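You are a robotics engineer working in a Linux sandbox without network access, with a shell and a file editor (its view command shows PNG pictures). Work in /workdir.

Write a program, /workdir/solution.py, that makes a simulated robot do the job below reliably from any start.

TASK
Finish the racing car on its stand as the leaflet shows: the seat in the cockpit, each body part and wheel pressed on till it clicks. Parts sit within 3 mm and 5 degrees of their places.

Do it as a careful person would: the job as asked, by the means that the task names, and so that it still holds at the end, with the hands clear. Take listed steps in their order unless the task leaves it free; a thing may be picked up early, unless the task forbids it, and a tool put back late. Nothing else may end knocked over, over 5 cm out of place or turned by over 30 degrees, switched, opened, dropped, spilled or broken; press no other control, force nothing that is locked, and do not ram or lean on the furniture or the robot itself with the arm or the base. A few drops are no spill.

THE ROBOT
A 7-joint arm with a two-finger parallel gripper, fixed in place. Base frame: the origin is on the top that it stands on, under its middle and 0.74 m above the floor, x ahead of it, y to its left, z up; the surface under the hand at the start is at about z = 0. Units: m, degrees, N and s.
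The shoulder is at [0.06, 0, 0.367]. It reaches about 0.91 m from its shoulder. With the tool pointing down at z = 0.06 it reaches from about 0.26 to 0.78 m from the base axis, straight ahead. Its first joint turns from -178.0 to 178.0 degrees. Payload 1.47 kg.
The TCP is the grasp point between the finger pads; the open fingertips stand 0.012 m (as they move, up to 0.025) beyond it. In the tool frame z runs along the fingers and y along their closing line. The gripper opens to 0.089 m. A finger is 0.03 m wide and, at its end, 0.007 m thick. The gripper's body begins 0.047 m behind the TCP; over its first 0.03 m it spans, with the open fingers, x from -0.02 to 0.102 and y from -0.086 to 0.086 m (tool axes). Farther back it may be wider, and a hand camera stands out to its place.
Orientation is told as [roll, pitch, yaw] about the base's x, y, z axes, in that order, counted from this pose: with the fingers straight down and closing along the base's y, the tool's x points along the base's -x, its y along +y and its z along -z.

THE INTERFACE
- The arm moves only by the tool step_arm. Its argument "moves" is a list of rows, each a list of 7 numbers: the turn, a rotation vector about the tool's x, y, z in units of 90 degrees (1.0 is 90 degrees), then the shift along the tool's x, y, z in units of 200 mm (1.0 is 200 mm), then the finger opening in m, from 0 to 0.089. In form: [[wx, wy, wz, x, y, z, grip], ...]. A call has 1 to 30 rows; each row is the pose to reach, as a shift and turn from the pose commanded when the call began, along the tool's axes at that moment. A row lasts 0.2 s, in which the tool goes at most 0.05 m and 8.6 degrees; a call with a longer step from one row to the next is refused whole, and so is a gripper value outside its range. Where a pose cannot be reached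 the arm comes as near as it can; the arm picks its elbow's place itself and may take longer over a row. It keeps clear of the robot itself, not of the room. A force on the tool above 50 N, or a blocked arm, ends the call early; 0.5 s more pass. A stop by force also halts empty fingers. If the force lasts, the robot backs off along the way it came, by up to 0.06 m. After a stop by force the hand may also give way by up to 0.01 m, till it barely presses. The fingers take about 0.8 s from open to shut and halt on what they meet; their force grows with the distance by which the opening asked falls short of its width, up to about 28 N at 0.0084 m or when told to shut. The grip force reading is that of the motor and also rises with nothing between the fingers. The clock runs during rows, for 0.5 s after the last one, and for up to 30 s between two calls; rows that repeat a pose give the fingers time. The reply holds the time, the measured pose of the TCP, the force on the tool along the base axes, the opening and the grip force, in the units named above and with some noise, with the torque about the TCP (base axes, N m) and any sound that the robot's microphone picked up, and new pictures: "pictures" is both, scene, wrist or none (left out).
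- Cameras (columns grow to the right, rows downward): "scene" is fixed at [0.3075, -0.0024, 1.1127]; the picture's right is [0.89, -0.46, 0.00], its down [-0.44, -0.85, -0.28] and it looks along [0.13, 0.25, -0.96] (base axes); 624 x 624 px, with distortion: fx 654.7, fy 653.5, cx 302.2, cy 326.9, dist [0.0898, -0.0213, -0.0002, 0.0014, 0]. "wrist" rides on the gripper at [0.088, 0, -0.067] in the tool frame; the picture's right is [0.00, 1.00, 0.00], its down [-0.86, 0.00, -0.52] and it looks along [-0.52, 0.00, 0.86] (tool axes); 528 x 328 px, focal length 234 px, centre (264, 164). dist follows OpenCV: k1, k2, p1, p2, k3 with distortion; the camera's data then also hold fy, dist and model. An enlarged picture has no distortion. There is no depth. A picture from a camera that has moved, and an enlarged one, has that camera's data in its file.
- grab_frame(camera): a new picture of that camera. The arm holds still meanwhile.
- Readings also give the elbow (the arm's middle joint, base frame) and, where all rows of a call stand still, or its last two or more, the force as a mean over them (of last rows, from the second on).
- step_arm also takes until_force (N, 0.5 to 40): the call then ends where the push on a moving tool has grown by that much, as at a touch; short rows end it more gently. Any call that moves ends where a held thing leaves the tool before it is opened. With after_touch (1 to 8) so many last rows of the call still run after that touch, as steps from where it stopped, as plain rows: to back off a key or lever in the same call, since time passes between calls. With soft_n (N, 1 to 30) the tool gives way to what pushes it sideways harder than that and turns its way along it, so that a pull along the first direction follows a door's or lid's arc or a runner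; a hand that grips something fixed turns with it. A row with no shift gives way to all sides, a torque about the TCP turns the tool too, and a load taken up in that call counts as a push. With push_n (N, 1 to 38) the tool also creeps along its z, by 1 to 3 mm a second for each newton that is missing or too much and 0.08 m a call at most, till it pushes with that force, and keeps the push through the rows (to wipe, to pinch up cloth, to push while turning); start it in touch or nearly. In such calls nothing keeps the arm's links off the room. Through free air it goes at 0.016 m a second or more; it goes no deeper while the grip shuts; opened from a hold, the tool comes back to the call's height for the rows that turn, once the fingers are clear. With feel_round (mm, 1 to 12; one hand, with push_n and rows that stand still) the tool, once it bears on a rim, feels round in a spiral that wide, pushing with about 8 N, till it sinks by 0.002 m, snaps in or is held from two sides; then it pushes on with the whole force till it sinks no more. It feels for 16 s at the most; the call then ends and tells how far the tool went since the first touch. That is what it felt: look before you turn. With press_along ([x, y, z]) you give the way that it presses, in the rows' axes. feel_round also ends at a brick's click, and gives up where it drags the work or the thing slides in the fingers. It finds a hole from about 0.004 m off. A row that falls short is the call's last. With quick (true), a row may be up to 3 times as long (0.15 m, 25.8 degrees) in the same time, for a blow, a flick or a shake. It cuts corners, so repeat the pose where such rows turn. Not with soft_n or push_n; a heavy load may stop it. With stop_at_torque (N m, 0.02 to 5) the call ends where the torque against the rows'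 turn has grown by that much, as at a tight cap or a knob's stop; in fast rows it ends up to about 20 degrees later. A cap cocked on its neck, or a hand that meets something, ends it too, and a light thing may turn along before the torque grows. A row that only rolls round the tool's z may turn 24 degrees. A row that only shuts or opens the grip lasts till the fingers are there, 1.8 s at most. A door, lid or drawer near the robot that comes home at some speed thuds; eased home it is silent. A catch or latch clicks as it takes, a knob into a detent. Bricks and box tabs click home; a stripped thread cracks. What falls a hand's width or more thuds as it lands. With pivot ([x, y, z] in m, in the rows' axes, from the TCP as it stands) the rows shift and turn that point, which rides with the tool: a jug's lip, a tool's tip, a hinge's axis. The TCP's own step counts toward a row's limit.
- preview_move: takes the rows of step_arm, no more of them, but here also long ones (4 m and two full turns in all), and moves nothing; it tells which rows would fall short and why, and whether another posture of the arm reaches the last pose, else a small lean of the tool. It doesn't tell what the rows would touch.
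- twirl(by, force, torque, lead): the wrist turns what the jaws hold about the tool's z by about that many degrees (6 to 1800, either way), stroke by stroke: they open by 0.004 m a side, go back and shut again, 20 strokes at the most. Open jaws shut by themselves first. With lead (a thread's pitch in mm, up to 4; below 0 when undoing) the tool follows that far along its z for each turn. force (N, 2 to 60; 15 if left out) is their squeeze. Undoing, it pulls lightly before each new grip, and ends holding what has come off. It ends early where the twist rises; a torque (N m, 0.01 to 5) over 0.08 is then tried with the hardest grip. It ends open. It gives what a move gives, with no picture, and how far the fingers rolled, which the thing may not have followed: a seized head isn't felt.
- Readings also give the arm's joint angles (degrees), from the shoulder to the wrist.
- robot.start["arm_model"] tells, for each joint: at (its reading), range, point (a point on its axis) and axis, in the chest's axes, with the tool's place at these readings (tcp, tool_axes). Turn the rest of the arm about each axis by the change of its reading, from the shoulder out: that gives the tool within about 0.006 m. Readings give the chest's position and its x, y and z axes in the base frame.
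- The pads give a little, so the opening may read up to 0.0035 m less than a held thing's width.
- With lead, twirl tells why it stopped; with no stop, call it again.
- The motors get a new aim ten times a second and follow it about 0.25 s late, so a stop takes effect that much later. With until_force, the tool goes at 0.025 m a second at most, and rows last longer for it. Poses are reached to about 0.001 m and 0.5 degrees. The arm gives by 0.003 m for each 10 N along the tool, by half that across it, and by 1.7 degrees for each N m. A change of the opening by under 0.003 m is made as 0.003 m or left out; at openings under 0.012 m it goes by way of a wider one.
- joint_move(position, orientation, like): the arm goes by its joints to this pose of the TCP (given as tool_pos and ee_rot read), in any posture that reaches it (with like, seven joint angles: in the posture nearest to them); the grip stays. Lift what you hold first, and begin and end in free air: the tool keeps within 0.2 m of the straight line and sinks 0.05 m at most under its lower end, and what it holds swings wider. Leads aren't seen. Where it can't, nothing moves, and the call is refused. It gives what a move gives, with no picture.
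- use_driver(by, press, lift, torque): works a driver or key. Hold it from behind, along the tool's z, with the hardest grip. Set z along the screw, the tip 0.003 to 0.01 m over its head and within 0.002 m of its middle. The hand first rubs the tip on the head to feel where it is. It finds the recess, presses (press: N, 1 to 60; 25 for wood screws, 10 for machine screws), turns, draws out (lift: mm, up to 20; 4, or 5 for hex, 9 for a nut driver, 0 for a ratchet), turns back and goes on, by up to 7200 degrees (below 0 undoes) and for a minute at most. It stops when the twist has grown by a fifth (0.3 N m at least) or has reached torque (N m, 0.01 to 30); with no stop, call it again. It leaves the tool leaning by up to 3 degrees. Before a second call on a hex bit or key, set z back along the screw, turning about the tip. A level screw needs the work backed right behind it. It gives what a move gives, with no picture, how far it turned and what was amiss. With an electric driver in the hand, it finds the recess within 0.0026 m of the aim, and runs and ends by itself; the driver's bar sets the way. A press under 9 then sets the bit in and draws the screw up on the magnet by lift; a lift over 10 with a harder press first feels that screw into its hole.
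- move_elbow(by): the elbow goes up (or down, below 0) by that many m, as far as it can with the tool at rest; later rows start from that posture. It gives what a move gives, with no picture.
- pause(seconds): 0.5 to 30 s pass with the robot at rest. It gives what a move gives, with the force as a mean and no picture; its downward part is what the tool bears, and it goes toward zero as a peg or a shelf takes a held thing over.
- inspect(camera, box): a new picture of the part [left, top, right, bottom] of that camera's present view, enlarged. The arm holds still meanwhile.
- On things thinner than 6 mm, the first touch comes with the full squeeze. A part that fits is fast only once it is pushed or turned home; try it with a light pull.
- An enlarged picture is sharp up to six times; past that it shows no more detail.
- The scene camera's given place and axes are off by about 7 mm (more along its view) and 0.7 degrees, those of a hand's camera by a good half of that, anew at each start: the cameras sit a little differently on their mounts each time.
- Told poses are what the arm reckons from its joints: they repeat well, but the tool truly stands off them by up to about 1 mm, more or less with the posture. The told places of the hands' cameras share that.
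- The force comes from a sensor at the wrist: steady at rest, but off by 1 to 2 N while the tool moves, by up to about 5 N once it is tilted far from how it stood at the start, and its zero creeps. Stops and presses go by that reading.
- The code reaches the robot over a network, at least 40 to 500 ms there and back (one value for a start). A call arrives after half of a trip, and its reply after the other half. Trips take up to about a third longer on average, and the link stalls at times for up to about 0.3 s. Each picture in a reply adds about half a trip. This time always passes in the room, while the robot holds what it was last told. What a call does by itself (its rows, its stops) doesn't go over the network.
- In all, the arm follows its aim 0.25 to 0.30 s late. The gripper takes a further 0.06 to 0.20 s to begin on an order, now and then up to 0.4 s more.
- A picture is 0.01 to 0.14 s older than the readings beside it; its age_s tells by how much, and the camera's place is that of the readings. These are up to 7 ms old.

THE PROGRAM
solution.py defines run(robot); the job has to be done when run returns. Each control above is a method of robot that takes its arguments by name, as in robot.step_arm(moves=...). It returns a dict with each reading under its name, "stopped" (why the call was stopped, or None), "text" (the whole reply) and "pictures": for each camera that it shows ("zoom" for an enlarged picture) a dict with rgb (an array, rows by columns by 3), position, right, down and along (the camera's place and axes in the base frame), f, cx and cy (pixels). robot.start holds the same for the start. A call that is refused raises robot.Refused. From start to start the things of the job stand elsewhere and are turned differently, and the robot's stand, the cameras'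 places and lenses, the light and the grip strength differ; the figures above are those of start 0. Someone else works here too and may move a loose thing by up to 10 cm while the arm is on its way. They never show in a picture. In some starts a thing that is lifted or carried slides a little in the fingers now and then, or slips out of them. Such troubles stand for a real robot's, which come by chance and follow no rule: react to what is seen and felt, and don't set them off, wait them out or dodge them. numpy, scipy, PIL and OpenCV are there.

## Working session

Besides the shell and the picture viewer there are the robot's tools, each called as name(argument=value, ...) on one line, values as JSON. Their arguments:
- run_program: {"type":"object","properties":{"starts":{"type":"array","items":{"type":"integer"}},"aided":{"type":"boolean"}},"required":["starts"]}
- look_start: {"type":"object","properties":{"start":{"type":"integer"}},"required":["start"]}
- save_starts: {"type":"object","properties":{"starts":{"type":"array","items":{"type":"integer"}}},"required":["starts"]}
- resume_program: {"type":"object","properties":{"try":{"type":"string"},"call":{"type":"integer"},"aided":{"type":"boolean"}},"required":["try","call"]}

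Start 0 reads:
t: 0.0
tool_pos: [0.2309, 0.4289, 0.3574]
ee_rot: [0.0, 0.0, 0.0]
force: [0.0, 0.0, 0.0]
moment: [0.0, 0.0, 0.0]
gripper_width: 0.0889
finger_force: 0.0
joint angles: [60.3, -2.6, 7.9, 114.8, 0.4, 67.8, -111.9]
elbow: [0.0729, 0.0371, 0.6619]
chest position: [0.0001, 0.0003, 0.3668]
chest axes: [[1.0, -0.0004, 0.0], [0.0004, 1.0, 0.0], [0.0, 0.0, 1.0]]
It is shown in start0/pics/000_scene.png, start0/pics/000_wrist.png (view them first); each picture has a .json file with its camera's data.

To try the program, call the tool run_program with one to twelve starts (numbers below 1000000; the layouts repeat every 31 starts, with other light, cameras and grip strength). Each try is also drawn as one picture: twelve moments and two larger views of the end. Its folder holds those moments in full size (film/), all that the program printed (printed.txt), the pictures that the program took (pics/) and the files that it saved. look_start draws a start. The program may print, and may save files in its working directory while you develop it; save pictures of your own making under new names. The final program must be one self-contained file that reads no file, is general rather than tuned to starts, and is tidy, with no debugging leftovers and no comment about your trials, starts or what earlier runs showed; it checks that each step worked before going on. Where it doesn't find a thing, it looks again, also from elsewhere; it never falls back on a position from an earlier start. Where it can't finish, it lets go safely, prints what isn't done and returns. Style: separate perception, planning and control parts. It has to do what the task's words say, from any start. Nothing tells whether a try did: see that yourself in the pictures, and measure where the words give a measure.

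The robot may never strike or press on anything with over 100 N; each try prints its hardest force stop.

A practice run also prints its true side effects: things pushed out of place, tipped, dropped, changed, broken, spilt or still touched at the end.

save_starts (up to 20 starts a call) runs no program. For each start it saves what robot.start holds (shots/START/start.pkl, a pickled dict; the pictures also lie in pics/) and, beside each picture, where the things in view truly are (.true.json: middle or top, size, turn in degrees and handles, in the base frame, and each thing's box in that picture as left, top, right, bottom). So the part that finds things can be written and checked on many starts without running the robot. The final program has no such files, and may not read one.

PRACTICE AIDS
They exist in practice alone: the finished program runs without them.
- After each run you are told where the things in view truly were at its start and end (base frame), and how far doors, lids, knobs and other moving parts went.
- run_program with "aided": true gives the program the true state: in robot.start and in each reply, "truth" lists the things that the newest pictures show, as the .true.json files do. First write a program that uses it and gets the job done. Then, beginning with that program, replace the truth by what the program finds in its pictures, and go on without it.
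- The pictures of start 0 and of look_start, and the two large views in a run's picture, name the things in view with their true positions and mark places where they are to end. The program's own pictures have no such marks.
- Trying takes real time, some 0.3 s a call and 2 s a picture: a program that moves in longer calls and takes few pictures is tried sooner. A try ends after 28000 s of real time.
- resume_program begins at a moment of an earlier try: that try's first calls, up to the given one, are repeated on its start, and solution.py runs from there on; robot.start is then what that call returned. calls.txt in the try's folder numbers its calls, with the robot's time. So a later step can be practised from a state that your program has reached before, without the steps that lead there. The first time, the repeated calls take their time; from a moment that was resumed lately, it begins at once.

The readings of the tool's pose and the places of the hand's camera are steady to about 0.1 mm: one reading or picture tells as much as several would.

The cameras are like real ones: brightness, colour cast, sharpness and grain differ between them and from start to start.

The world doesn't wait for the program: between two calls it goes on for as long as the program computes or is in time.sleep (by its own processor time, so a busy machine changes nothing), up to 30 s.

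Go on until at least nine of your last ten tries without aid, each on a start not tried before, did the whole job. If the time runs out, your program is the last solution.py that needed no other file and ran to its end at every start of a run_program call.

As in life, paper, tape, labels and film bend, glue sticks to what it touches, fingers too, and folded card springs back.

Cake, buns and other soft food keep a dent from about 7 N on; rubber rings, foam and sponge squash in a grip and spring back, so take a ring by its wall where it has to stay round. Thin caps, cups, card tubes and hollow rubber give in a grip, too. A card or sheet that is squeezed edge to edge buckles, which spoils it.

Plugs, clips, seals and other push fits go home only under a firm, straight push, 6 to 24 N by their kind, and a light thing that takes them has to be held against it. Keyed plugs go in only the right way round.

```bash
cd /workdir; ls -laR . | head -50; cat start0/pics/*.json; nproc; free -g; python3 -V; pip list 2>/dev/null
```

```text
.:
total 16
drwxr-xr-x  4 agent agent 4096 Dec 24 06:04 .
drwxr-xr-x 22 root  root  4096 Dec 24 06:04 ..
drwxr-xr-x  2 agent agent 4096 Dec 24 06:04 pics
drwxr-xr-x  3 agent agent 4096 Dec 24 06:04 start0

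./pics:
total 8
drwxr-xr-x 2 agent agent 4096 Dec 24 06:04 .
drwxr-xr-x 4 agent agent 4096 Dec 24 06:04 ..

./start0:
total 12
drwxr-xr-x 3 agent agent 4096 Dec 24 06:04 .
drwxr-xr-x 4 agent agent 4096 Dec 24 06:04 ..
drwxr-xr-x 2 agent agent 4096 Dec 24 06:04 pics

./start0/pics:
total 816
drwxr-xr-x 2 agent agent   4096 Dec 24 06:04 .
drwxr-xr-x 3 agent agent   4096 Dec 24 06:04 ..
-rw-r--r-- 1 agent agent    278 Jan  1  1970 000_scene.json
-rw-r--r-- 1 agent agent 520809 Jan  1  1970 000_scene.png
-rw-r--r-- 1 agent agent    196 Jan  1  1970 000_wrist.json
-rw-r--r-- 1 agent agent 290838 Jan  1  1970 000_wrist.png
{"position": [0.3075, -0.0024, 1.1127], "right": [0.8897, -0.4566, 0.0], "down": [-0.4384, -0.8542, -0.2795], "along": [0.1276, 0.2487, -0.9601], "f": 654.7, "cx": 302.2, "cy": 326.9, "fy": 653.5, "dist": [0.0898, -0.0213, -0.0002, 0.0014, 0], "model": "radial", "age_s": 0.024}{"position": [0.142, 0.4292, 0.4241], "right": [0.0021, 1.0, -0.0022], "down": [0.8555, -0.0006, 0.5177], "along": [0.5177, -0.0029, -0.8555], "f": 233.8, "cx": 264.0, "cy": 164.0, "age_s": 0.035}2
               total        used        free      shared  buff/cache   available
Mem:               3           0           3           0           0           3
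Swap:              0           0           0
Python 3.13.15
```

View /workdir/start0/pics/000_scene.png

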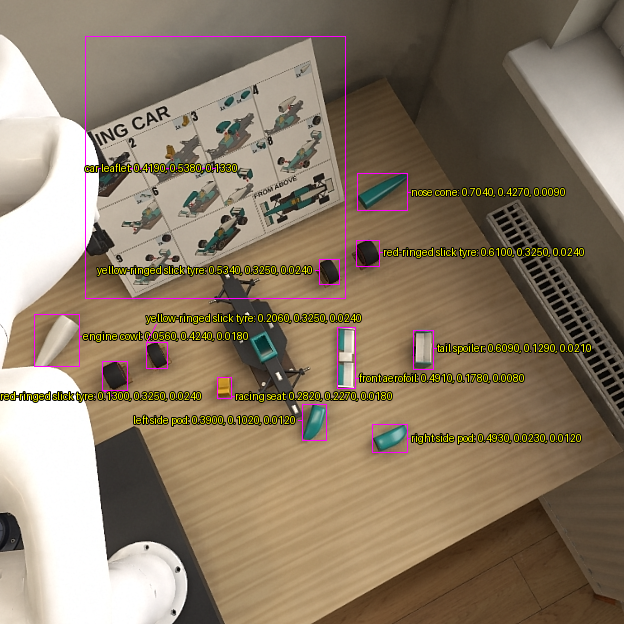

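View /workdir/start0/pics/000_wrist.png

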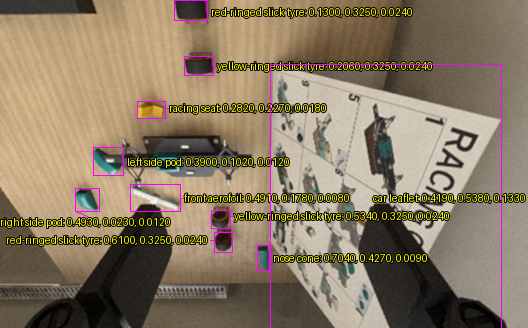

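save_starts(starts=[0,1,2,3,4,5,6,7,8,9,10,11])

```text
shots/0: start.pkl, pics/000_scene.true.json, pics/000_wrist.true.json
shots/1: start.pkl, pics/000_scene.true.json, pics/000_wrist.true.json
shots/2: start.pkl, pics/000_scene.true.json, pics/000_wrist.true.json
shots/3: start.pkl, pics/000_scene.true.json, pics/000_wrist.true.json
shots/4: start.pkl, pics/000_scene.true.json, pics/000_wrist.true.json
shots/5: start.pkl, pics/000_scene.true.json, pics/000_wrist.true.json
shots/6: start.pkl, pics/000_scene.true.json, pics/000_wrist.true.json
shots/7: start.pkl, pics/000_scene.true.json, pics/000_wrist.true.json
shots/8: start.pkl, pics/000_scene.true.json, pics/000_wrist.true.json
shots/9: start.pkl, pics/000_scene.true.json, pics/000_wrist.true.json
shots/10: start.pkl, pics/000_scene.true.json, pics/000_wrist.true.json
shots/11: start.pkl, pics/000_scene.true.json, pics/000_wrist.true.json
```

```bash
cd /workdir; python3 -c "
import numpy, scipy, cv2, PIL
print(numpy.__version__, scipy.__version__, cv2.__version__, PIL.__version__)
"; python3 -c "help('modules')" 2>/dev/null | tail -80; which gcc g++ cc
```

```text
2.3.5 1.16.1 4.12.0 12.3.0
__future__          _string             fileinput           resource
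__hello__           _strptime           fnmatch             rlcompleter
__phello__          _struct             fractions           robot_link
_abc                _suggestions        fsspec              runpy
_aix_support        _symtable           ftplib              sched
_android_support    _sysconfig          functools           scipy
_apple_support      _sysconfigdata__linux_x86_64-linux-gnu gc                  secrets
_ast                _testbuffer         genericpath         select
_asyncio            _testcapi           getopt              selectors
_bisect             _testclinic         getpass             shelve
_blake2             _testclinic_limited gettext             shlex
_bz2                _testexternalinspection glfw                shutil
_codecs             _testimportmultiple glob                signal
_codecs_cn          _testinternalcapi   graphlib            site
_codecs_hk          _testlimitedcapi    grp                 smtplib
_codecs_iso2022     _testmultiphase     gzip                socket
_codecs_jp          _testsinglephase    hashlib             socketserver
_codecs_kr          _thread             heapq               sqlite3
_codecs_tw          _threading_local    hmac                sre_compile
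_collections        _tokenize           html                sre_constants
_collections_abc    _tracemalloc        http                sre_parse
_colorize           _typing             idlelib             ssl
_compat_pickle      _uuid               imaplib             stat
_compression        _warnings           importlib           statistics
_contextvars        _weakref            importlib_resources string
_csv                _weakrefset         inspect             stringprep
_ctypes             _xxtestfuzz         io                  struct
_ctypes_test        _zoneinfo           ipaddress           subprocess
_curses             abc                 itertools           symtable
_curses_panel       absl                json                sys
_datetime           antigravity         keyword             sysconfig
_dbm                argparse            linecache           syslog
_decimal            array               locale              tabnanny
_elementtree        ast                 logging             tarfile
_functools          asyncio             lzma                tempfile
_gdbm               atexit              mailbox             termios
_hashlib            base64              marshal             test
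_heapq              bdb                 math                textwrap
_imp                binascii            mimetypes           this
_interpchannels     bisect              mmap                threading
_interpqueues       builtins            modulefinder        time
_interpreters       bz2                 mujoco              timeit
_io                 cProfile            multiprocessing     tkinter
_ios_support        calendar            netrc               token
_json               cmath               ntpath              tokenize
_locale             cmd                 nturl2path          tomllib
_lsprof             code                numbers             trace
_lzma               codecs              numpy               traceback
_markupbase         codeop              opcode              tracemalloc
_md5                collections         operator            tty
_multibytecodec     colorsys            optparse            turtle
_multiprocessing    compileall          os                  turtledemo
_opcode             concurrent          pathlib             types
_opcode_metadata    configparser        pdb                 typing
_operator           contextlib          pickle              typing_extensions
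_osx_support        contextvars         pickletools         unicodedata
_pickle             copy                pkgutil             unittest
_posixshmem         copyreg             platform            urllib
_posixsubprocess    csv                 plistlib            uuid
_py_abc             ctypes              poplib              venv
_pydatetime         curses              posix               warnings
_pydecimal          cv2                 posixpath           wave
_pyio               dataclasses         pprint              weakref
_pylong             datetime            profile             webbrowser
_pyrepl             dbm                 pstats              wsgiref
_queue              decimal             pty                 xml
_random             difflib             pwd                 xmlrpc
_sha1               dis                 py_compile          xxlimited
_sha2               doctest             pyclbr              xxlimited_35
_sha3               email               pydoc               xxsubtype
_signal             encodings           pydoc_data          zipapp
_sitebuiltins       ensurepip           pyexpat             zipfile
_socket             enum                queue               zipimport
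_sqlite3            errno               quopri              zipp
_sre                etils               random              zlib
_ssl                faulthandler        re                  zoneinfo

Enter any module name to get more help.  Or, type "modules spam" to search
for modules whose name or summary contain the string "spam".
which: no gcc in (/usr/local/sbin:/usr/local/bin:/usr/sbin:/usr/bin:/sbin:/bin)
which: no g++ in (/usr/local/sbin:/usr/local/bin:/usr/sbin:/usr/bin:/sbin:/bin)
which: no cc in (/usr/local/sbin:/usr/local/bin:/usr/sbin:/usr/bin:/sbin:/bin)
```

```bash
cd /workdir; cat shots/0/pics/000_scene.true.json; echo; cat shots/1/pics/000_scene.true.json; echo; python3 -c "
import pickle
d=pickle.load(open('shots/0/start.pkl','rb'))
for k,v in d.items():
    if k=='pictures':
        for c,p in v.items(): print(c,{a:(b.shape if a=='rgb' else b) for a,b in p.items()})
    else: print(k,repr(v))
"; ls shots/0/pics
```

```text
{"time_s": 0.0, "things": [{"name": "racing seat", "centre": [0.282, 0.227, 0.018], "size": [0.02, 0.032, 0.036], "yaw": 159.0, "tilt": 0, "foot_top_z": [0.0, 0.036], "box": [217, 377, 231, 398]}, {"name": "front aerofoil", "centre": [0.491, 0.178, 0.008], "size": [0.105, 0.029, 0.015], "yaw": 61.0, "tilt": 0, "foot_top_z": [0.0, 0.015], "box": [337, 327, 355, 388]}, {"name": "nose cone", "centre": [0.704, 0.427, 0.009], "size": [0.028, 0.101, 0.018], "yaw": 97.0, "tilt": 0, "foot_top_z": [0.0, 0.018], "box": [357, 173, 407, 210]}, {"name": "left side pod", "centre": [0.39, 0.102, 0.012], "size": [0.026, 0.057, 0.023], "yaw": 136.0, "tilt": 0, "foot_top_z": [0.0, 0.023], "box": [302, 404, 326, 440]}, {"name": "right side pod", "centre": [0.493, 0.023, 0.012], "size": [0.026, 0.057, 0.023], "yaw": -93.0, "tilt": 0, "foot_top_z": [0.0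, 0.023], "box": [372, 424, 407, 452]}, {"name": "engine cowl", "centre": [0.056, 0.424, 0.018], "size": [0.029, 0.101, 0.035], "yaw": 122.0, "tilt": 0, "foot_top_z": [0.0, 0.035], "box": [34, 314, 79, 366]}, {"name": "tail spoiler", "centre": [0.609, 0.129, 0.021], "size": [0.057, 0.027, 0.041], "yaw": -121.0, "tilt": 0, "foot_top_z": [0.0, 0.041], "box": [413, 330, 433, 369]}, {"name": "yellow-ringed slick tyre", "centre": [0.206, 0.325, 0.024], "size": [0.042, 0.042, 0.02], "yaw": 0.0, "tilt": 88, "foot_top_z": [0.003, 0.045], "box": [146, 342, 167, 368]}, {"name": "red-ringed slick tyre", "centre": [0.13, 0.325, 0.024], "size": [0.042, 0.042, 0.026], "yaw": 0.0, "tilt": 90, "foot_top_z": [0.003, 0.045], "box": [102, 361, 127, 390]}, {"name": "yellow-ringed slick tyre", "centre": [0.534, 0.325, 0.024], "size": [0.042, 0.042, 0.02], "yaw": 0.0, "tilt": 88, "foot_top_z": [0.003, 0.045], "box": [319, 259, 339, 284]}, {"name": "red-ringed slick tyre", "centre": [0.61, 0.325, 0.024], "size": [0.042, 0.042, 0.026], "yaw": 0.0, "tilt": 90, "foot_top_z": [0.003, 0.045], "box": [356, 240, 379, 266]}, {"name": "car leaflet", "centre": [0.419, 0.538, 0.133], "size": [0.42, 0.193, 0.265], "yaw": -1.0, "tilt": 0, "foot_top_z": [0.0, 0.265], "box": [85, 36, 345, 298]}]}
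{"time_s": 0.0, "things": [{"name": "racing seat", "centre": [0.363, 0.058, 0.018], "size": [0.02, 0.032, 0.036], "yaw": 165.0, "tilt": 0, "foot_top_z": [0.0, 0.036], "box": [265, 471, 278, 491]}, {"name": "front aerofoil", "centre": [0.114, 0.524, 0.008], "size": [0.105, 0.029, 0.015], "yaw": 120.0, "tilt": 0, "foot_top_z": [0.0, 0.015], "box": [47, 258, 99, 305]}, {"name": "nose cone", "centre": [0.577, 0.252, 0.009], "size": [0.028, 0.101, 0.018], "yaw": 10.0, "tilt": 0, "foot_top_z": [0.0, 0.018], "box": [333, 314, 367, 367]}, {"name": "left side pod", "centre": [0.286, 0.301, 0.012], "size": [0.026, 0.057, 0.023], "yaw": 142.0, "tilt": 0, "foot_top_z": [0.0, 0.023], "box": [181, 347, 205, 379]}, {"name": "right side pod", "centre": [0.508, 0.271, 0.012], "size": [0.026, 0.057, 0.023], "yaw": -119.0, "tilt": 0, "foot_top_z": [0.0, 0.023], "box": [297, 333, 330, 351]}, {"name": "engine cowl", "centre": [0.513, 0.128, 0.018], "size": [0.029, 0.101, 0.035], "yaw": -24.0, "tilt": 0, "foot_top_z": [0.0, 0.035], "box": [330, 388, 348, 445]}, {"name": "tail spoiler", "centre": [0.744, 0.202, 0.021], "size": [0.057, 0.027, 0.041], "yaw": 102.0, "tilt": 0, "foot_top_z": [0.0, 0.041], "box": [433, 319, 466, 356]}, {"name": "yellow-ringed slick tyre", "centre": [0.256, 0.375, 0.024], "size": [0.042, 0.042, 0.02], "yaw": 0.0, "tilt": 88, "foot_top_z": [0.003, 0.045], "box": [156, 317, 174, 342]}, {"name": "red-ringed slick tyre", "centre": [0.18, 0.375, 0.024], "size": [0.042, 0.042, 0.026], "yaw": 0.0, "tilt": 90, "foot_top_z": [0.003, 0.045], "box": [114, 329, 135, 354]}, {"name": "yellow-ringed slick tyre", "centre": [0.584, 0.375, 0.024], "size": [0.042, 0.042, 0.02], "yaw": 0.0, "tilt": 88, "foot_top_z": [0.003, 0.045], "box": [327, 265, 344, 289]}, {"name": "red-ringed slick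 tyre", "centre": [0.66, 0.375, 0.024], "size": [0.042, 0.042, 0.026], "yaw": 0.0, "tilt": 90, "foot_top_z": [0.003, 0.045], "box": [364, 253, 385, 278]}]}
stopped None
text 't: 0.0\ntool_pos: [0.2309, 0.4289, 0.3574]\nee_rot: [0.0, 0.0, 0.0]\nforce: [0.0, 0.0, 0.0]\nmoment: [0.0, 0.0, 0.0]\ngripper_width: 0.0889\nfinger_force: 0.0\njoint angles: [60.3, -2.6, 7.9, 114.8, 0.4, 67.8, -111.9]\nelbow: [0.0729, 0.0371, 0.6619]\nchest position: [0.0001, 0.0003, 0.3668]\nchest axes: [[1.0, -0.0004, 0.0], [0.0004, 1.0, 0.0], [0.0, 0.0, 1.0]]'
t 0.0
tool_pos [0.2309, 0.4289, 0.3574]
ee_rot [0.0, 0.0, 0.0]
force [0.0, 0.0, 0.0]
moment [0.0, 0.0, 0.0]
gripper_width 0.0889
finger_force 0.0
joint angles [60.3, -2.6, 7.9, 114.8, 0.4, 67.8, -111.9]
elbow [0.0729, 0.0371, 0.6619]
chest position [0.0001, 0.0003, 0.3668]
chest axes [[1.0, -0.0004, 0.0], [0.0004, 1.0, 0.0], [0.0, 0.0, 1.0]]
scene {'position': array([ 0.3075, -0.0024,  1.1127]), 'right': array([ 0.8897, -0.4566,  0.    ]), 'down': array([-0.4384, -0.8542, -0.2795]), 'along': array([ 0.1276,  0.2487, -0.9601]), 'f': 654.7, 'cx': 302.2, 'cy': 326.9, 'fy': 653.5, 'dist': array([ 0.0898, -0.0213, -0.0002,  0.0014,  0.    ]), 'model': 'radial', 'age_s': 0.024, 'rgb': (624, 624, 3)}
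wrist {'position': array([0.142 , 0.4292, 0.4241]), 'right': array([ 0.0021,  1.    , -0.0022]), 'down': array([ 8.555e-01, -6.000e-04,  5.177e-01]), 'along': array([ 0.5177, -0.0029, -0.8555]), 'f': 233.8, 'cx': 264.0, 'cy': 164.0, 'age_s': 0.035, 'rgb': (328, 528, 3)}
arm_model {'at': [60.28, -2.58, 7.89, 114.81, 0.36, 67.76, -111.94], 'range': [[-175.0, 175.0], [-116.0, 118.0], [-175.0, 175.0], [-3.0, 181.0], [-175.0, 175.0], [-95.0, 178.0], [-175.0, 175.0]], 'point': [[0.06, 0.0, 0.0], [0.06, 0.0, 0.0], [0.0535, -0.0114, 0.2927], [0.073, 0.0372, 0.2951], [0.2021, 0.3586, 0.2371], [0.2021, 0.3586, 0.2371], [0.2305, 0.4291, 0.1401]], 'axis': [[0.0, 0.0, 1.0], [-0.8685, 0.4957, 0.0], [-0.0223, -0.0391, 0.999], [-0.9283, 0.3719, -0.0062], [0.3463, 0.8583, -0.3787], [-0.9274, 0.3741, -0.0003], [0.0002, -0.0004, -1.0]], 'slides': [False, False, False, False, False, False, False], 'tcp': [0.2306, 0.429, -0.0097], 'tool_axes': [[-1.0, 0.0005, -0.0002], [0.0005, 1.0, -0.0004], [0.0002, -0.0004, -1.0]]}
000_scene.json
000_scene.png
000_scene.true.json
000_wrist.json
000_wrist.png
000_wrist.true.json
```

```bash
cd /workdir; mkdir -p v; python3 -c "
from PIL import Image
for g in range(2):
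    W=Image.new('RGB',(624*3,624*2))
    for i in range(6):
        W.paste(Image.open(f'shots/{g*6+i}/pics/000_scene.png'),((i%3)*624,(i//3)*624))
    W.save(f'v/scenes{g}.png')
"
```

```text
(no output)
```

View /workdir/v/scenes0.png

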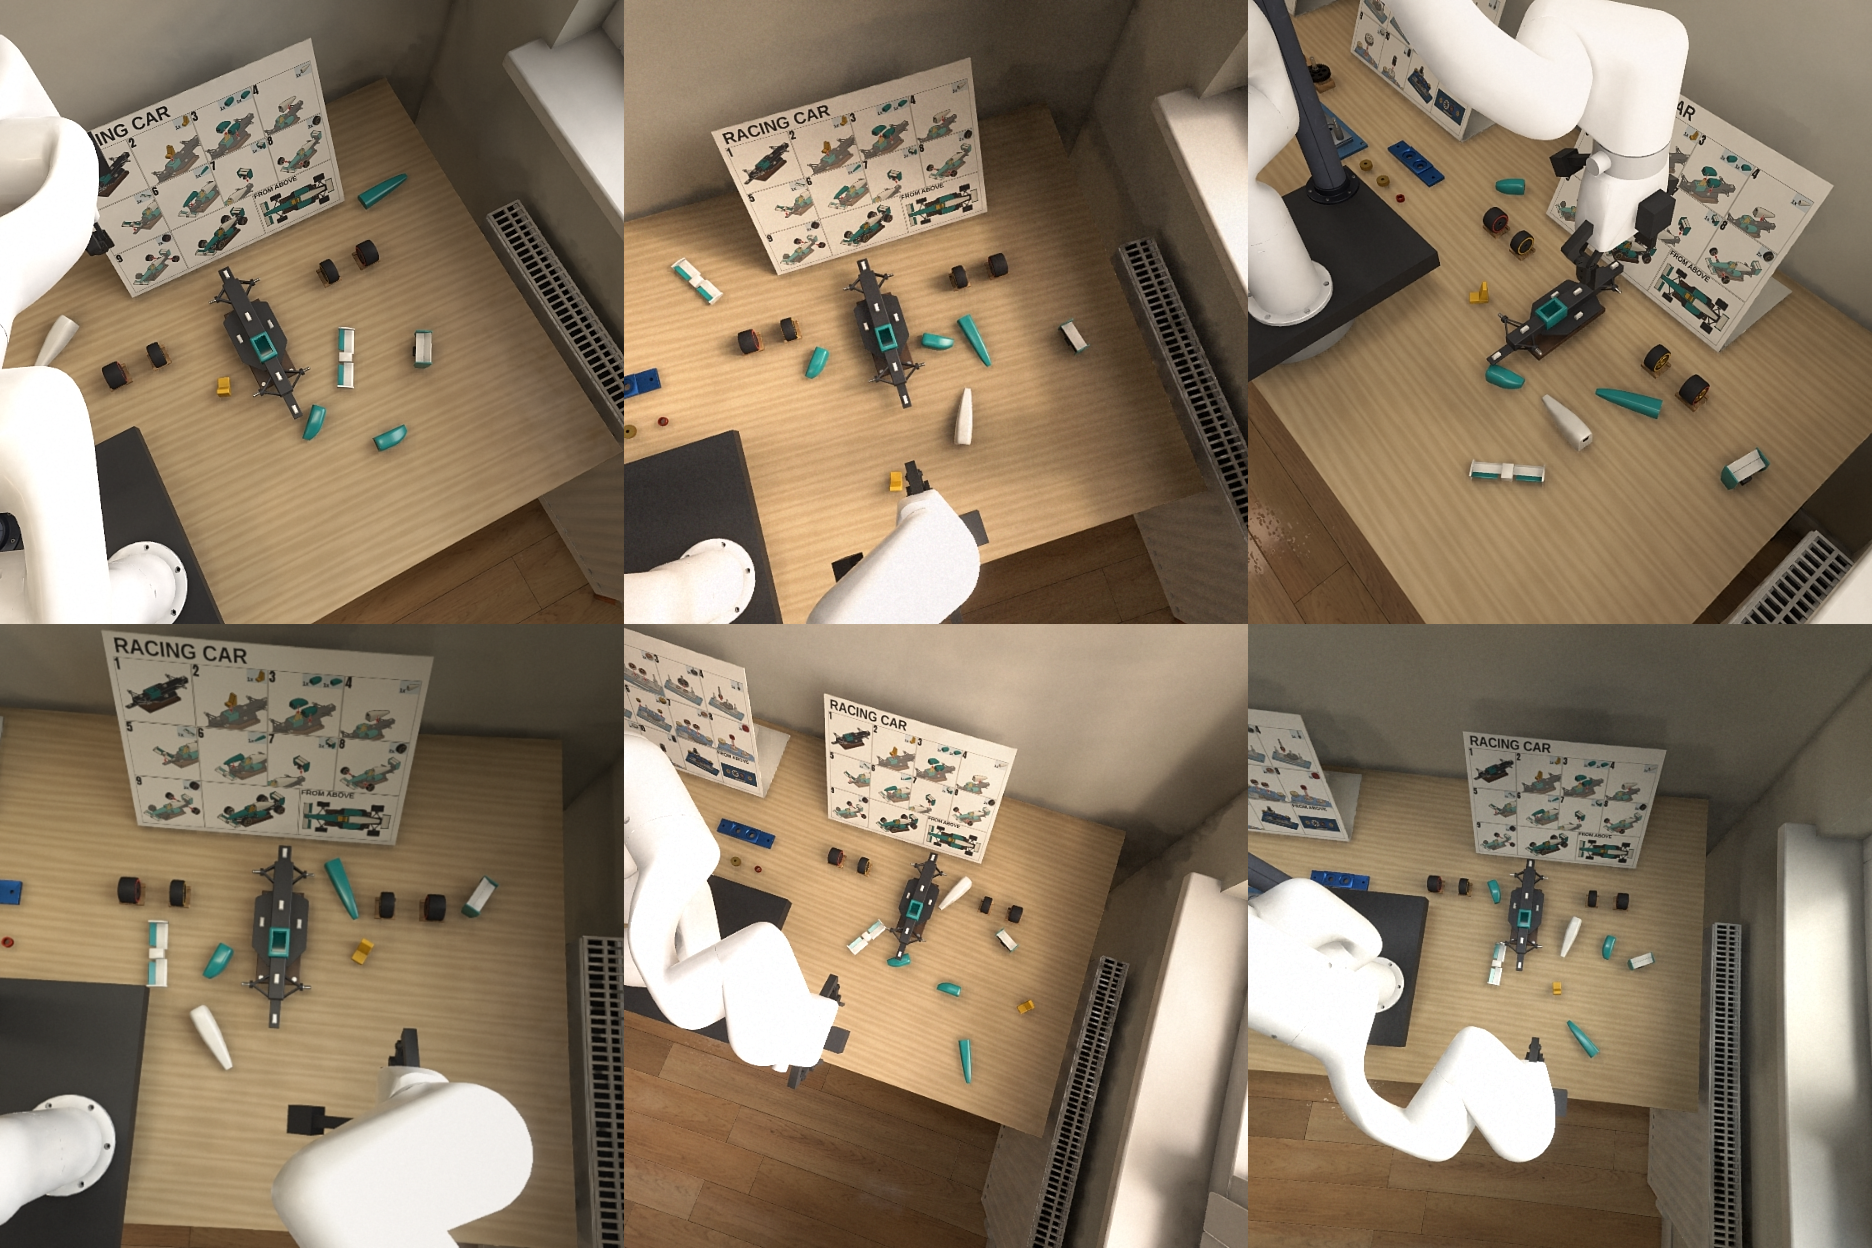

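View /workdir/v/scenes1.png

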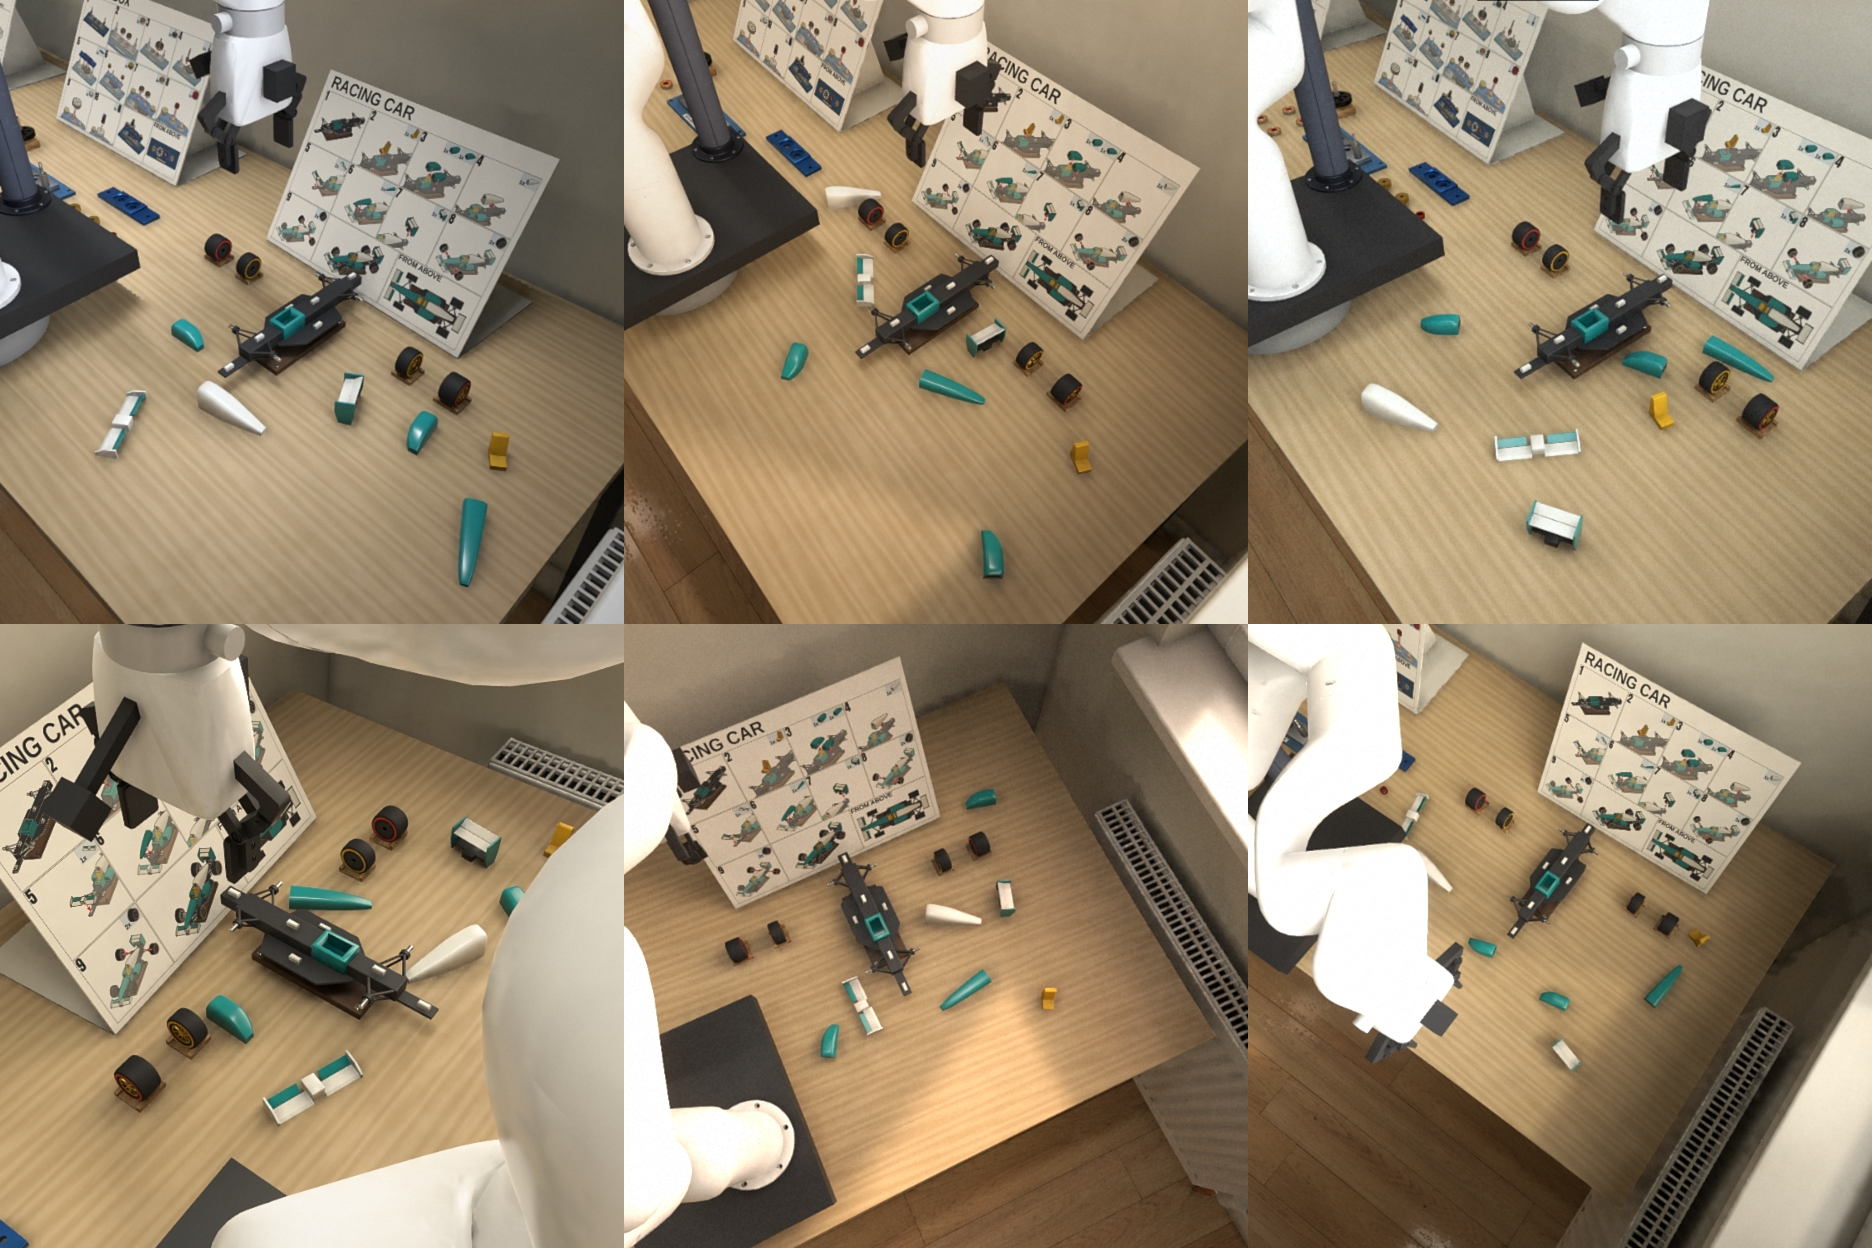

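save_starts(starts=[12,13,14,15,16,17,18,19,20,21,22,23,24,25,26,27,28,29,30])

```text
shots/12: start.pkl, pics/000_scene.true.json, pics/000_wrist.true.json
shots/13: start.pkl, pics/000_scene.true.json, pics/000_wrist.true.json
shots/14: start.pkl, pics/000_scene.true.json, pics/000_wrist.true.json
shots/15: start.pkl, pics/000_scene.true.json, pics/000_wrist.true.json
shots/16: start.pkl, pics/000_scene.true.json, pics/000_wrist.true.json
shots/17: start.pkl, pics/000_scene.true.json, pics/000_wrist.true.json
shots/18: start.pkl, pics/000_scene.true.json, pics/000_wrist.true.json
shots/19: start.pkl, pics/000_scene.true.json, pics/000_wrist.true.json
shots/20: start.pkl, pics/000_scene.true.json, pics/000_wrist.true.json
shots/21: start.pkl, pics/000_scene.true.json, pics/000_wrist.true.json
shots/22: start.pkl, pics/000_scene.true.json, pics/000_wrist.true.json
shots/23: start.pkl, pics/000_scene.true.json, pics/000_wrist.true.json
shots/24: start.pkl, pics/000_scene.true.json, pics/000_wrist.true.json
shots/25: start.pkl, pics/000_scene.true.json, pics/000_wrist.true.json
shots/26: start.pkl, pics/000_scene.true.json, pics/000_wrist.true.json
shots/27: start.pkl, pics/000_scene.true.json, pics/000_wrist.true.json
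shots/28: start.pkl, pics/000_scene.true.json, pics/000_wrist.true.json
shots/29: start.pkl, pics/000_scene.true.json, pics/000_wrist.true.json
shots/30: start.pkl, pics/000_scene.true.json, pics/000_wrist.true.json
```

look_start(start=8)

```text
t: 0.0
tool_pos: [0.4398, 0.3034, 0.2975]
ee_rot: [0.1, 0.0, -0.2]
force: [0.0, 0.0, 0.0]
moment: [0.0, 0.0, 0.0]
gripper_width: 0.0888
finger_force: 0.1
joint angles: [28.6, 4.8, 10.3, 116.3, -0.9, 58.9, -140.5]
elbow: [0.122, 0.0451, 0.655]
chest position: [0.0, 0.0, 0.3669]
chest axes: [[1.0, -0.0004, 0.0], [0.0004, 1.0, 0.0], [0.0, 0.0, 1.0]]
pictures: runs/003_start8/pics/000_scene.png, runs/003_start8/pics/000_wrist.png
```

View /workdir/runs/003_start8/pics/000_scene.png

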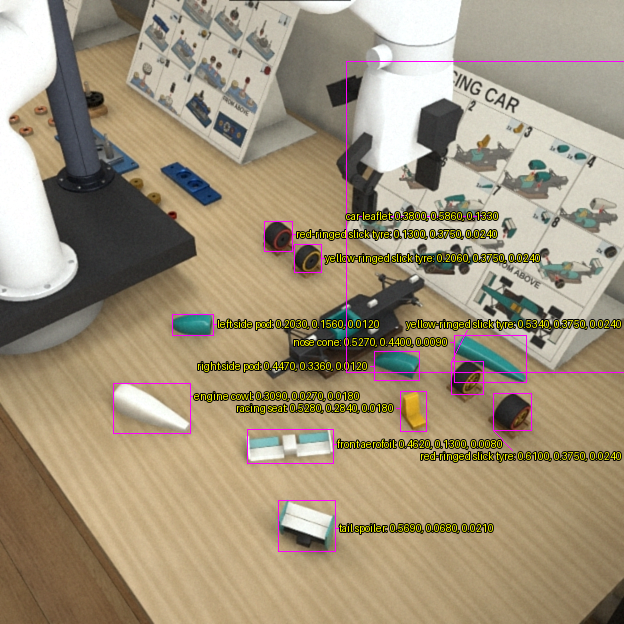

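```bash
cd /workdir; python3 -c "
import pickle,json,numpy as np
np.set_printoptions(precision=3,suppress=True,linewidth=200)
names={}
for s in range(31):
    d=pickle.load(open(f'shots/{s}/start.pkl','rb'))
    T={}
    for c in ('scene','wrist'):
        for t in json.load(open(f'shots/{s}/pics/000_{c}.true.json'))['things']:
            T[(t['name'],tuple(t['centre']))]=t
    for t in T.values(): names.setdefault(t['name'],[]).append(t['centre']+[t['yaw']]+t['size'])
    ty=sorted([t['centre'][:2] for t in T.values() if 'tyre' in t['name']])
    lf=[(t['centre'][:2],t['yaw']) for t in T.values() if 'car leaflet' in t['name']]
    p=d['pictures']['scene']
    print(s,d['tool_pos'],d['ee_rot'],p['position'],round(p['f']),p['rgb'].shape[:2],round(d['pictures']['wrist']['f']),ty[0],ty[-1],len(ty),lf)
for n,v in names.items():
    v=np.array(v); print(n,len(v),v.min(0),v.max(0),'r',np.hypot(v[:,0],v[:,1]).min(),np.hypot(v[:,0],v[:,1]).max())
"
```

```text
0 [0.2309, 0.4289, 0.3574] [0.0, 0.0, 0.0] [ 0.307 -0.002  1.113] 655 (624, 624) 234 [0.13, 0.325] [0.61, 0.325] 4 [([0.419, 0.538], -1.0)]
1 [0.4055, -0.0209, 0.3478] [0.0, -0.1, 0.0] [0.414 0.039 1.125] 627 (624, 624) 234 [0.18, 0.375] [0.66, 0.375] 4 []
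2 [0.4486, 0.2903, 0.2975] [0.0, 0.0, 0.0] [ 0.79  -0.114  0.865] 643 (624, 624) 234 [0.08, 0.375] [0.56, 0.375] 4 [([0.325, 0.563], 0.0)]
3 [0.4593, 0.0624, 0.3347] [0.1, -0.1, -0.2] [0.359 0.1   0.985] 640 (624, 624) 234 [0.08, 0.375] [0.56, 0.375] 4 []
4 [0.3824, -0.0215, 0.368] [0.0, 0.0, 0.0] [0.543 0.028 1.108] 446 (624, 624) 234 [0.18, 0.375] [0.66, 0.375] 4 []
5 [0.4399, -0.164, 0.31] [0.0, 0.0, 0.0] [ 0.467 -0.062  1.046] 424 (624, 624) 234 [0.13, 0.275] [0.61, 0.275] 4 []
6 [0.2942, 0.323, 0.2831] [0.0, 0.0, 0.0] [ 0.911 -0.252  0.708] 704 (624, 624) 234 [0.13, 0.375] [0.61, 0.375] 4 [([0.364, 0.554], -3.0)]
7 [0.3281, 0.3221, 0.3055] [0.0, 0.0, 0.0] [ 0.834 -0.13   0.834] 631 (624, 624) 234 [0.13, 0.325] [0.61, 0.325] 4 [([0.348, 0.513], 1.0)]
8 [0.4398, 0.3034, 0.2975] [0.1, 0.0, -0.2] [ 0.9   -0.208  0.759] 735 (624, 624) 234 [0.13, 0.375] [0.61, 0.375] 4 [([0.38, 0.586], 0.0)]
9 [0.2321, 0.3129, 0.3457] [0.0, 0.0, -0.1] [-0.113 -0.021  0.767] 859 (624, 624) 234 [0.18, 0.375] [0.66, 0.375] 4 [([0.417, 0.553], 4.0)]
10 [0.1786, 0.3992, 0.3285] [0.0, 0.0, 0.1] [ 0.307 -0.082  1.082] 612 (624, 624) 234 [0.13, 0.325] [0.61, 0.325] 4 [([0.361, 0.507], 1.0)]
11 [0.4616, -0.0287, 0.3346] [0.0, 0.1, 0.1] [ 0.659 -0.012  1.046] 535 (624, 624) 234 [0.18, 0.375] [0.66, 0.375] 4 []
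12 [0.4624, 0.0146, 0.2981] [-0.1, 0.0, -0.1] [ 0.899 -0.245  0.833] 719 (624, 624) 234 [0.13, 0.325] [0.61, 0.325] 4 []
13 [0.4351, 0.1844, 0.3427] [0.1, 0.0, 0.0] [ 0.285 -0.371  1.049] 629 (624, 624) 234 [0.322, 0.208] [0.661, -0.131] 4 [([0.642, 0.139], -47.0)]
14 [0.3953, -0.3222, 0.2895] [0.0, 0.0, 0.1] [0.067 0.396 0.311] 859 (624, 624) 234 [0.375, -0.56] [0.375, -0.08] 4 [([0.59, -0.298], -90.0)]
15 [0.1582, 0.4868, 0.3395] [0.0, 0.0, 0.0] [ 0.45  -0.061  1.038] 514 (624, 624) 234 [0.03, 0.325] [0.51, 0.325] 4 [([0.264, 0.532], -1.0)]
16 [0.4593, 0.057, 0.297] [0.0, 0.0, 0.0] [ 0.37  -0.012  1.061] 650 (624, 624) 234 [0.18, 0.325] [0.66, 0.325] 4 []
17 [0.4472, 0.1187, 0.3225] [0.0, 0.0, 0.0] [0.123 0.005 1.002] 729 (624, 624) 234 [0.08, 0.325] [0.56, 0.325] 4 []
18 [0.4697, -0.0286, 0.3522] [0.0, 0.0, 0.0] [0.533 0.022 1.04 ] 492 (624, 624) 234 [0.13, 0.325] [0.61, 0.325] 4 []
19 [0.3705, 0.128, 0.2873] [0.1, 0.0, -0.2] [0.661 0.078 0.994] 519 (624, 624) 234 [0.18, 0.375] [0.66, 0.375] 4 []
20 [0.4079, 0.3445, 0.3432] [0.0, -0.1, 0.0] [ 1.012 -0.269  0.697] 844 (624, 624) 234 [0.23, 0.375] [0.71, 0.375] 4 [([0.352, 0.585], 1.0)]
21 [0.4623, -0.0243, 0.312] [0.0, 0.0, 0.1] [0.546 0.057 1.063] 614 (624, 624) 234 [0.18, 0.375] [0.66, 0.375] 4 []
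22 [0.4724, 0.2491, 0.281] [0.0, 0.0, 0.0] [0.222 0.497 0.547] 233 (624, 624) 234 [0.08, 0.325] [0.56, 0.325] 4 [([0.312, 0.508], 1.0)]
23 [0.3144, -0.3852, 0.3654] [0.0, 0.0, 0.1] [-0.228 -0.222  0.948] 651 (624, 624) 234 [0.275, -0.51] [0.275, -0.03] 4 [([0.443, -0.217], -84.0)]
24 [0.2363, 0.3488, 0.2764] [0.0, 0.0, 0.0] [ 0.835 -0.036  0.923] 833 (624, 624) 234 [0.08, 0.375] [0.56, 0.375] 4 [([0.188, 0.571], 4.0)]
25 [0.4615, 0.0278, 0.2781] [-0.1, 0.2, -0.2] [ 0.948 -0.331  0.466] 859 (624, 624) 234 [0.18, 0.375] [0.66, 0.375] 4 []
26 [0.4095, -0.1703, 0.3244] [0.0, 0.0, 0.0] [-0.085 -0.517  0.449] 562 (624, 624) 234 [0.23, 0.325] [0.71, 0.325] 4 []
27 [0.3523, 0.3852, 0.3143] [0.0, 0.0, 0.0] [ 0.393 -0.244  0.964] 642 (624, 624) 234 [0.13, 0.275] [0.61, 0.275] 4 [([0.41, 0.481], 1.0)]
28 [0.4955, -0.0333, 0.3186] [0.0, 0.0, 0.0] [ 0.342 -0.429  1.044] 631 (624, 624) 234 [0.287, 0.102] [0.626, -0.237] 4 [([0.663, -0.001], -45.0)]
29 [0.3782, -0.3522, 0.3573] [0.0, 0.0, 0.0] [-0.548  0.46   0.632] 859 (624, 624) 234 [0.322, 0.208] [0.661, -0.131] 4 []
30 [0.1969, 0.3818, 0.3077] [0.0, 0.0, 0.0] [ 0.333 -0.045  1.076] 681 (624, 624) 234 [0.13, 0.325] [0.61, 0.325] 4 [([0.397, 0.516], -2.0)]
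racing seat 31 [   0.036   -0.389    0.018 -176.       0.02     0.032    0.036] [  0.762   0.4     0.018 165.      0.02    0.032   0.036] r 0.24862019226120793 0.8205997806482768
front aerofoil 30 [  -0.026   -0.309    0.008 -179.       0.105    0.029    0.015] [  0.491   0.524   0.008 144.      0.105   0.029   0.015] r 0.25316002844051033 0.5362574008813306
nose cone 31 [   0.233   -0.619    0.009 -170.       0.028    0.101    0.018] [  0.832   0.44    0.009 173.      0.028   0.101   0.018] r 0.2729194020219156 0.8339502383236064
left side pod 30 [  -0.042   -0.436    0.012 -166.       0.026    0.057    0.023] [  0.556   0.526   0.012 177.      0.026   0.057   0.023] r 0.19891958174096386 0.5767642499323272
right side pod 31 [   0.155   -0.532    0.012 -171.       0.026    0.057    0.023] [  0.724   0.432   0.012 179.      0.026   0.057   0.023] r 0.3278322741891042 0.7770933019914662
engine cowl 31 [   0.056   -0.361    0.018 -177.       0.029    0.101    0.035] [  0.583   0.432   0.018 179.      0.029   0.101   0.035] r 0.2149534833400008 0.634736165662553
tail spoiler 31 [   0.029   -0.522    0.021 -179.       0.057    0.027    0.041] [  0.783   0.405   0.021 165.      0.057   0.027   0.041] r 0.3365947117825828 0.8144108299869299
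yellow-ringed slick tyre 62 [  0.106  -0.484   0.024 -90.      0.042   0.042   0.02 ] [0.634 0.375 0.024 0.    0.042 0.042 0.02 ] r 0.2947219028168758 0.7366009774633754
red-ringed slick tyre 62 [  0.03   -0.56    0.024 -90.      0.042   0.042   0.026] [0.71  0.375 0.024 0.    0.042 0.042 0.026] r 0.2766315238724611 0.8029476944359452
car leaflet 17 [  0.188  -0.298   0.133 -90.      0.42    0.193   0.265] [0.663 0.586 0.133 4.    0.42  0.193 0.265] r 0.4932930163705949 0.6984239400249679
gear spacer 1 [-0.102  0.285  0.004  0.     0.016  0.016  0.008] [-0.102  0.285  0.004  0.     0.016  0.016  0.008] r 0.3027028245656125 0.3027028245656125
bearing bridge 1 [-0.116  0.315  0.006  0.     0.144  0.038  0.012] [-0.116  0.315  0.006  0.     0.144  0.038  0.012] r 0.3356799070543246 0.3356799070543246
```

```bash
cd /workdir; python3 -c "
from PIL import Image
for g,L in enumerate([[13,14,22,23,25,26],[28,29,20,24,15,17]]):
    W=Image.new('RGB',(624*3,624*2))
    for i,s in enumerate(L):
        W.paste(Image.open(f'shots/{s}/pics/000_scene.png'),((i%3)*624,(i//3)*624))
    W.save(f'v/scenes{g}.png')
"
```

```text
(no output)
```

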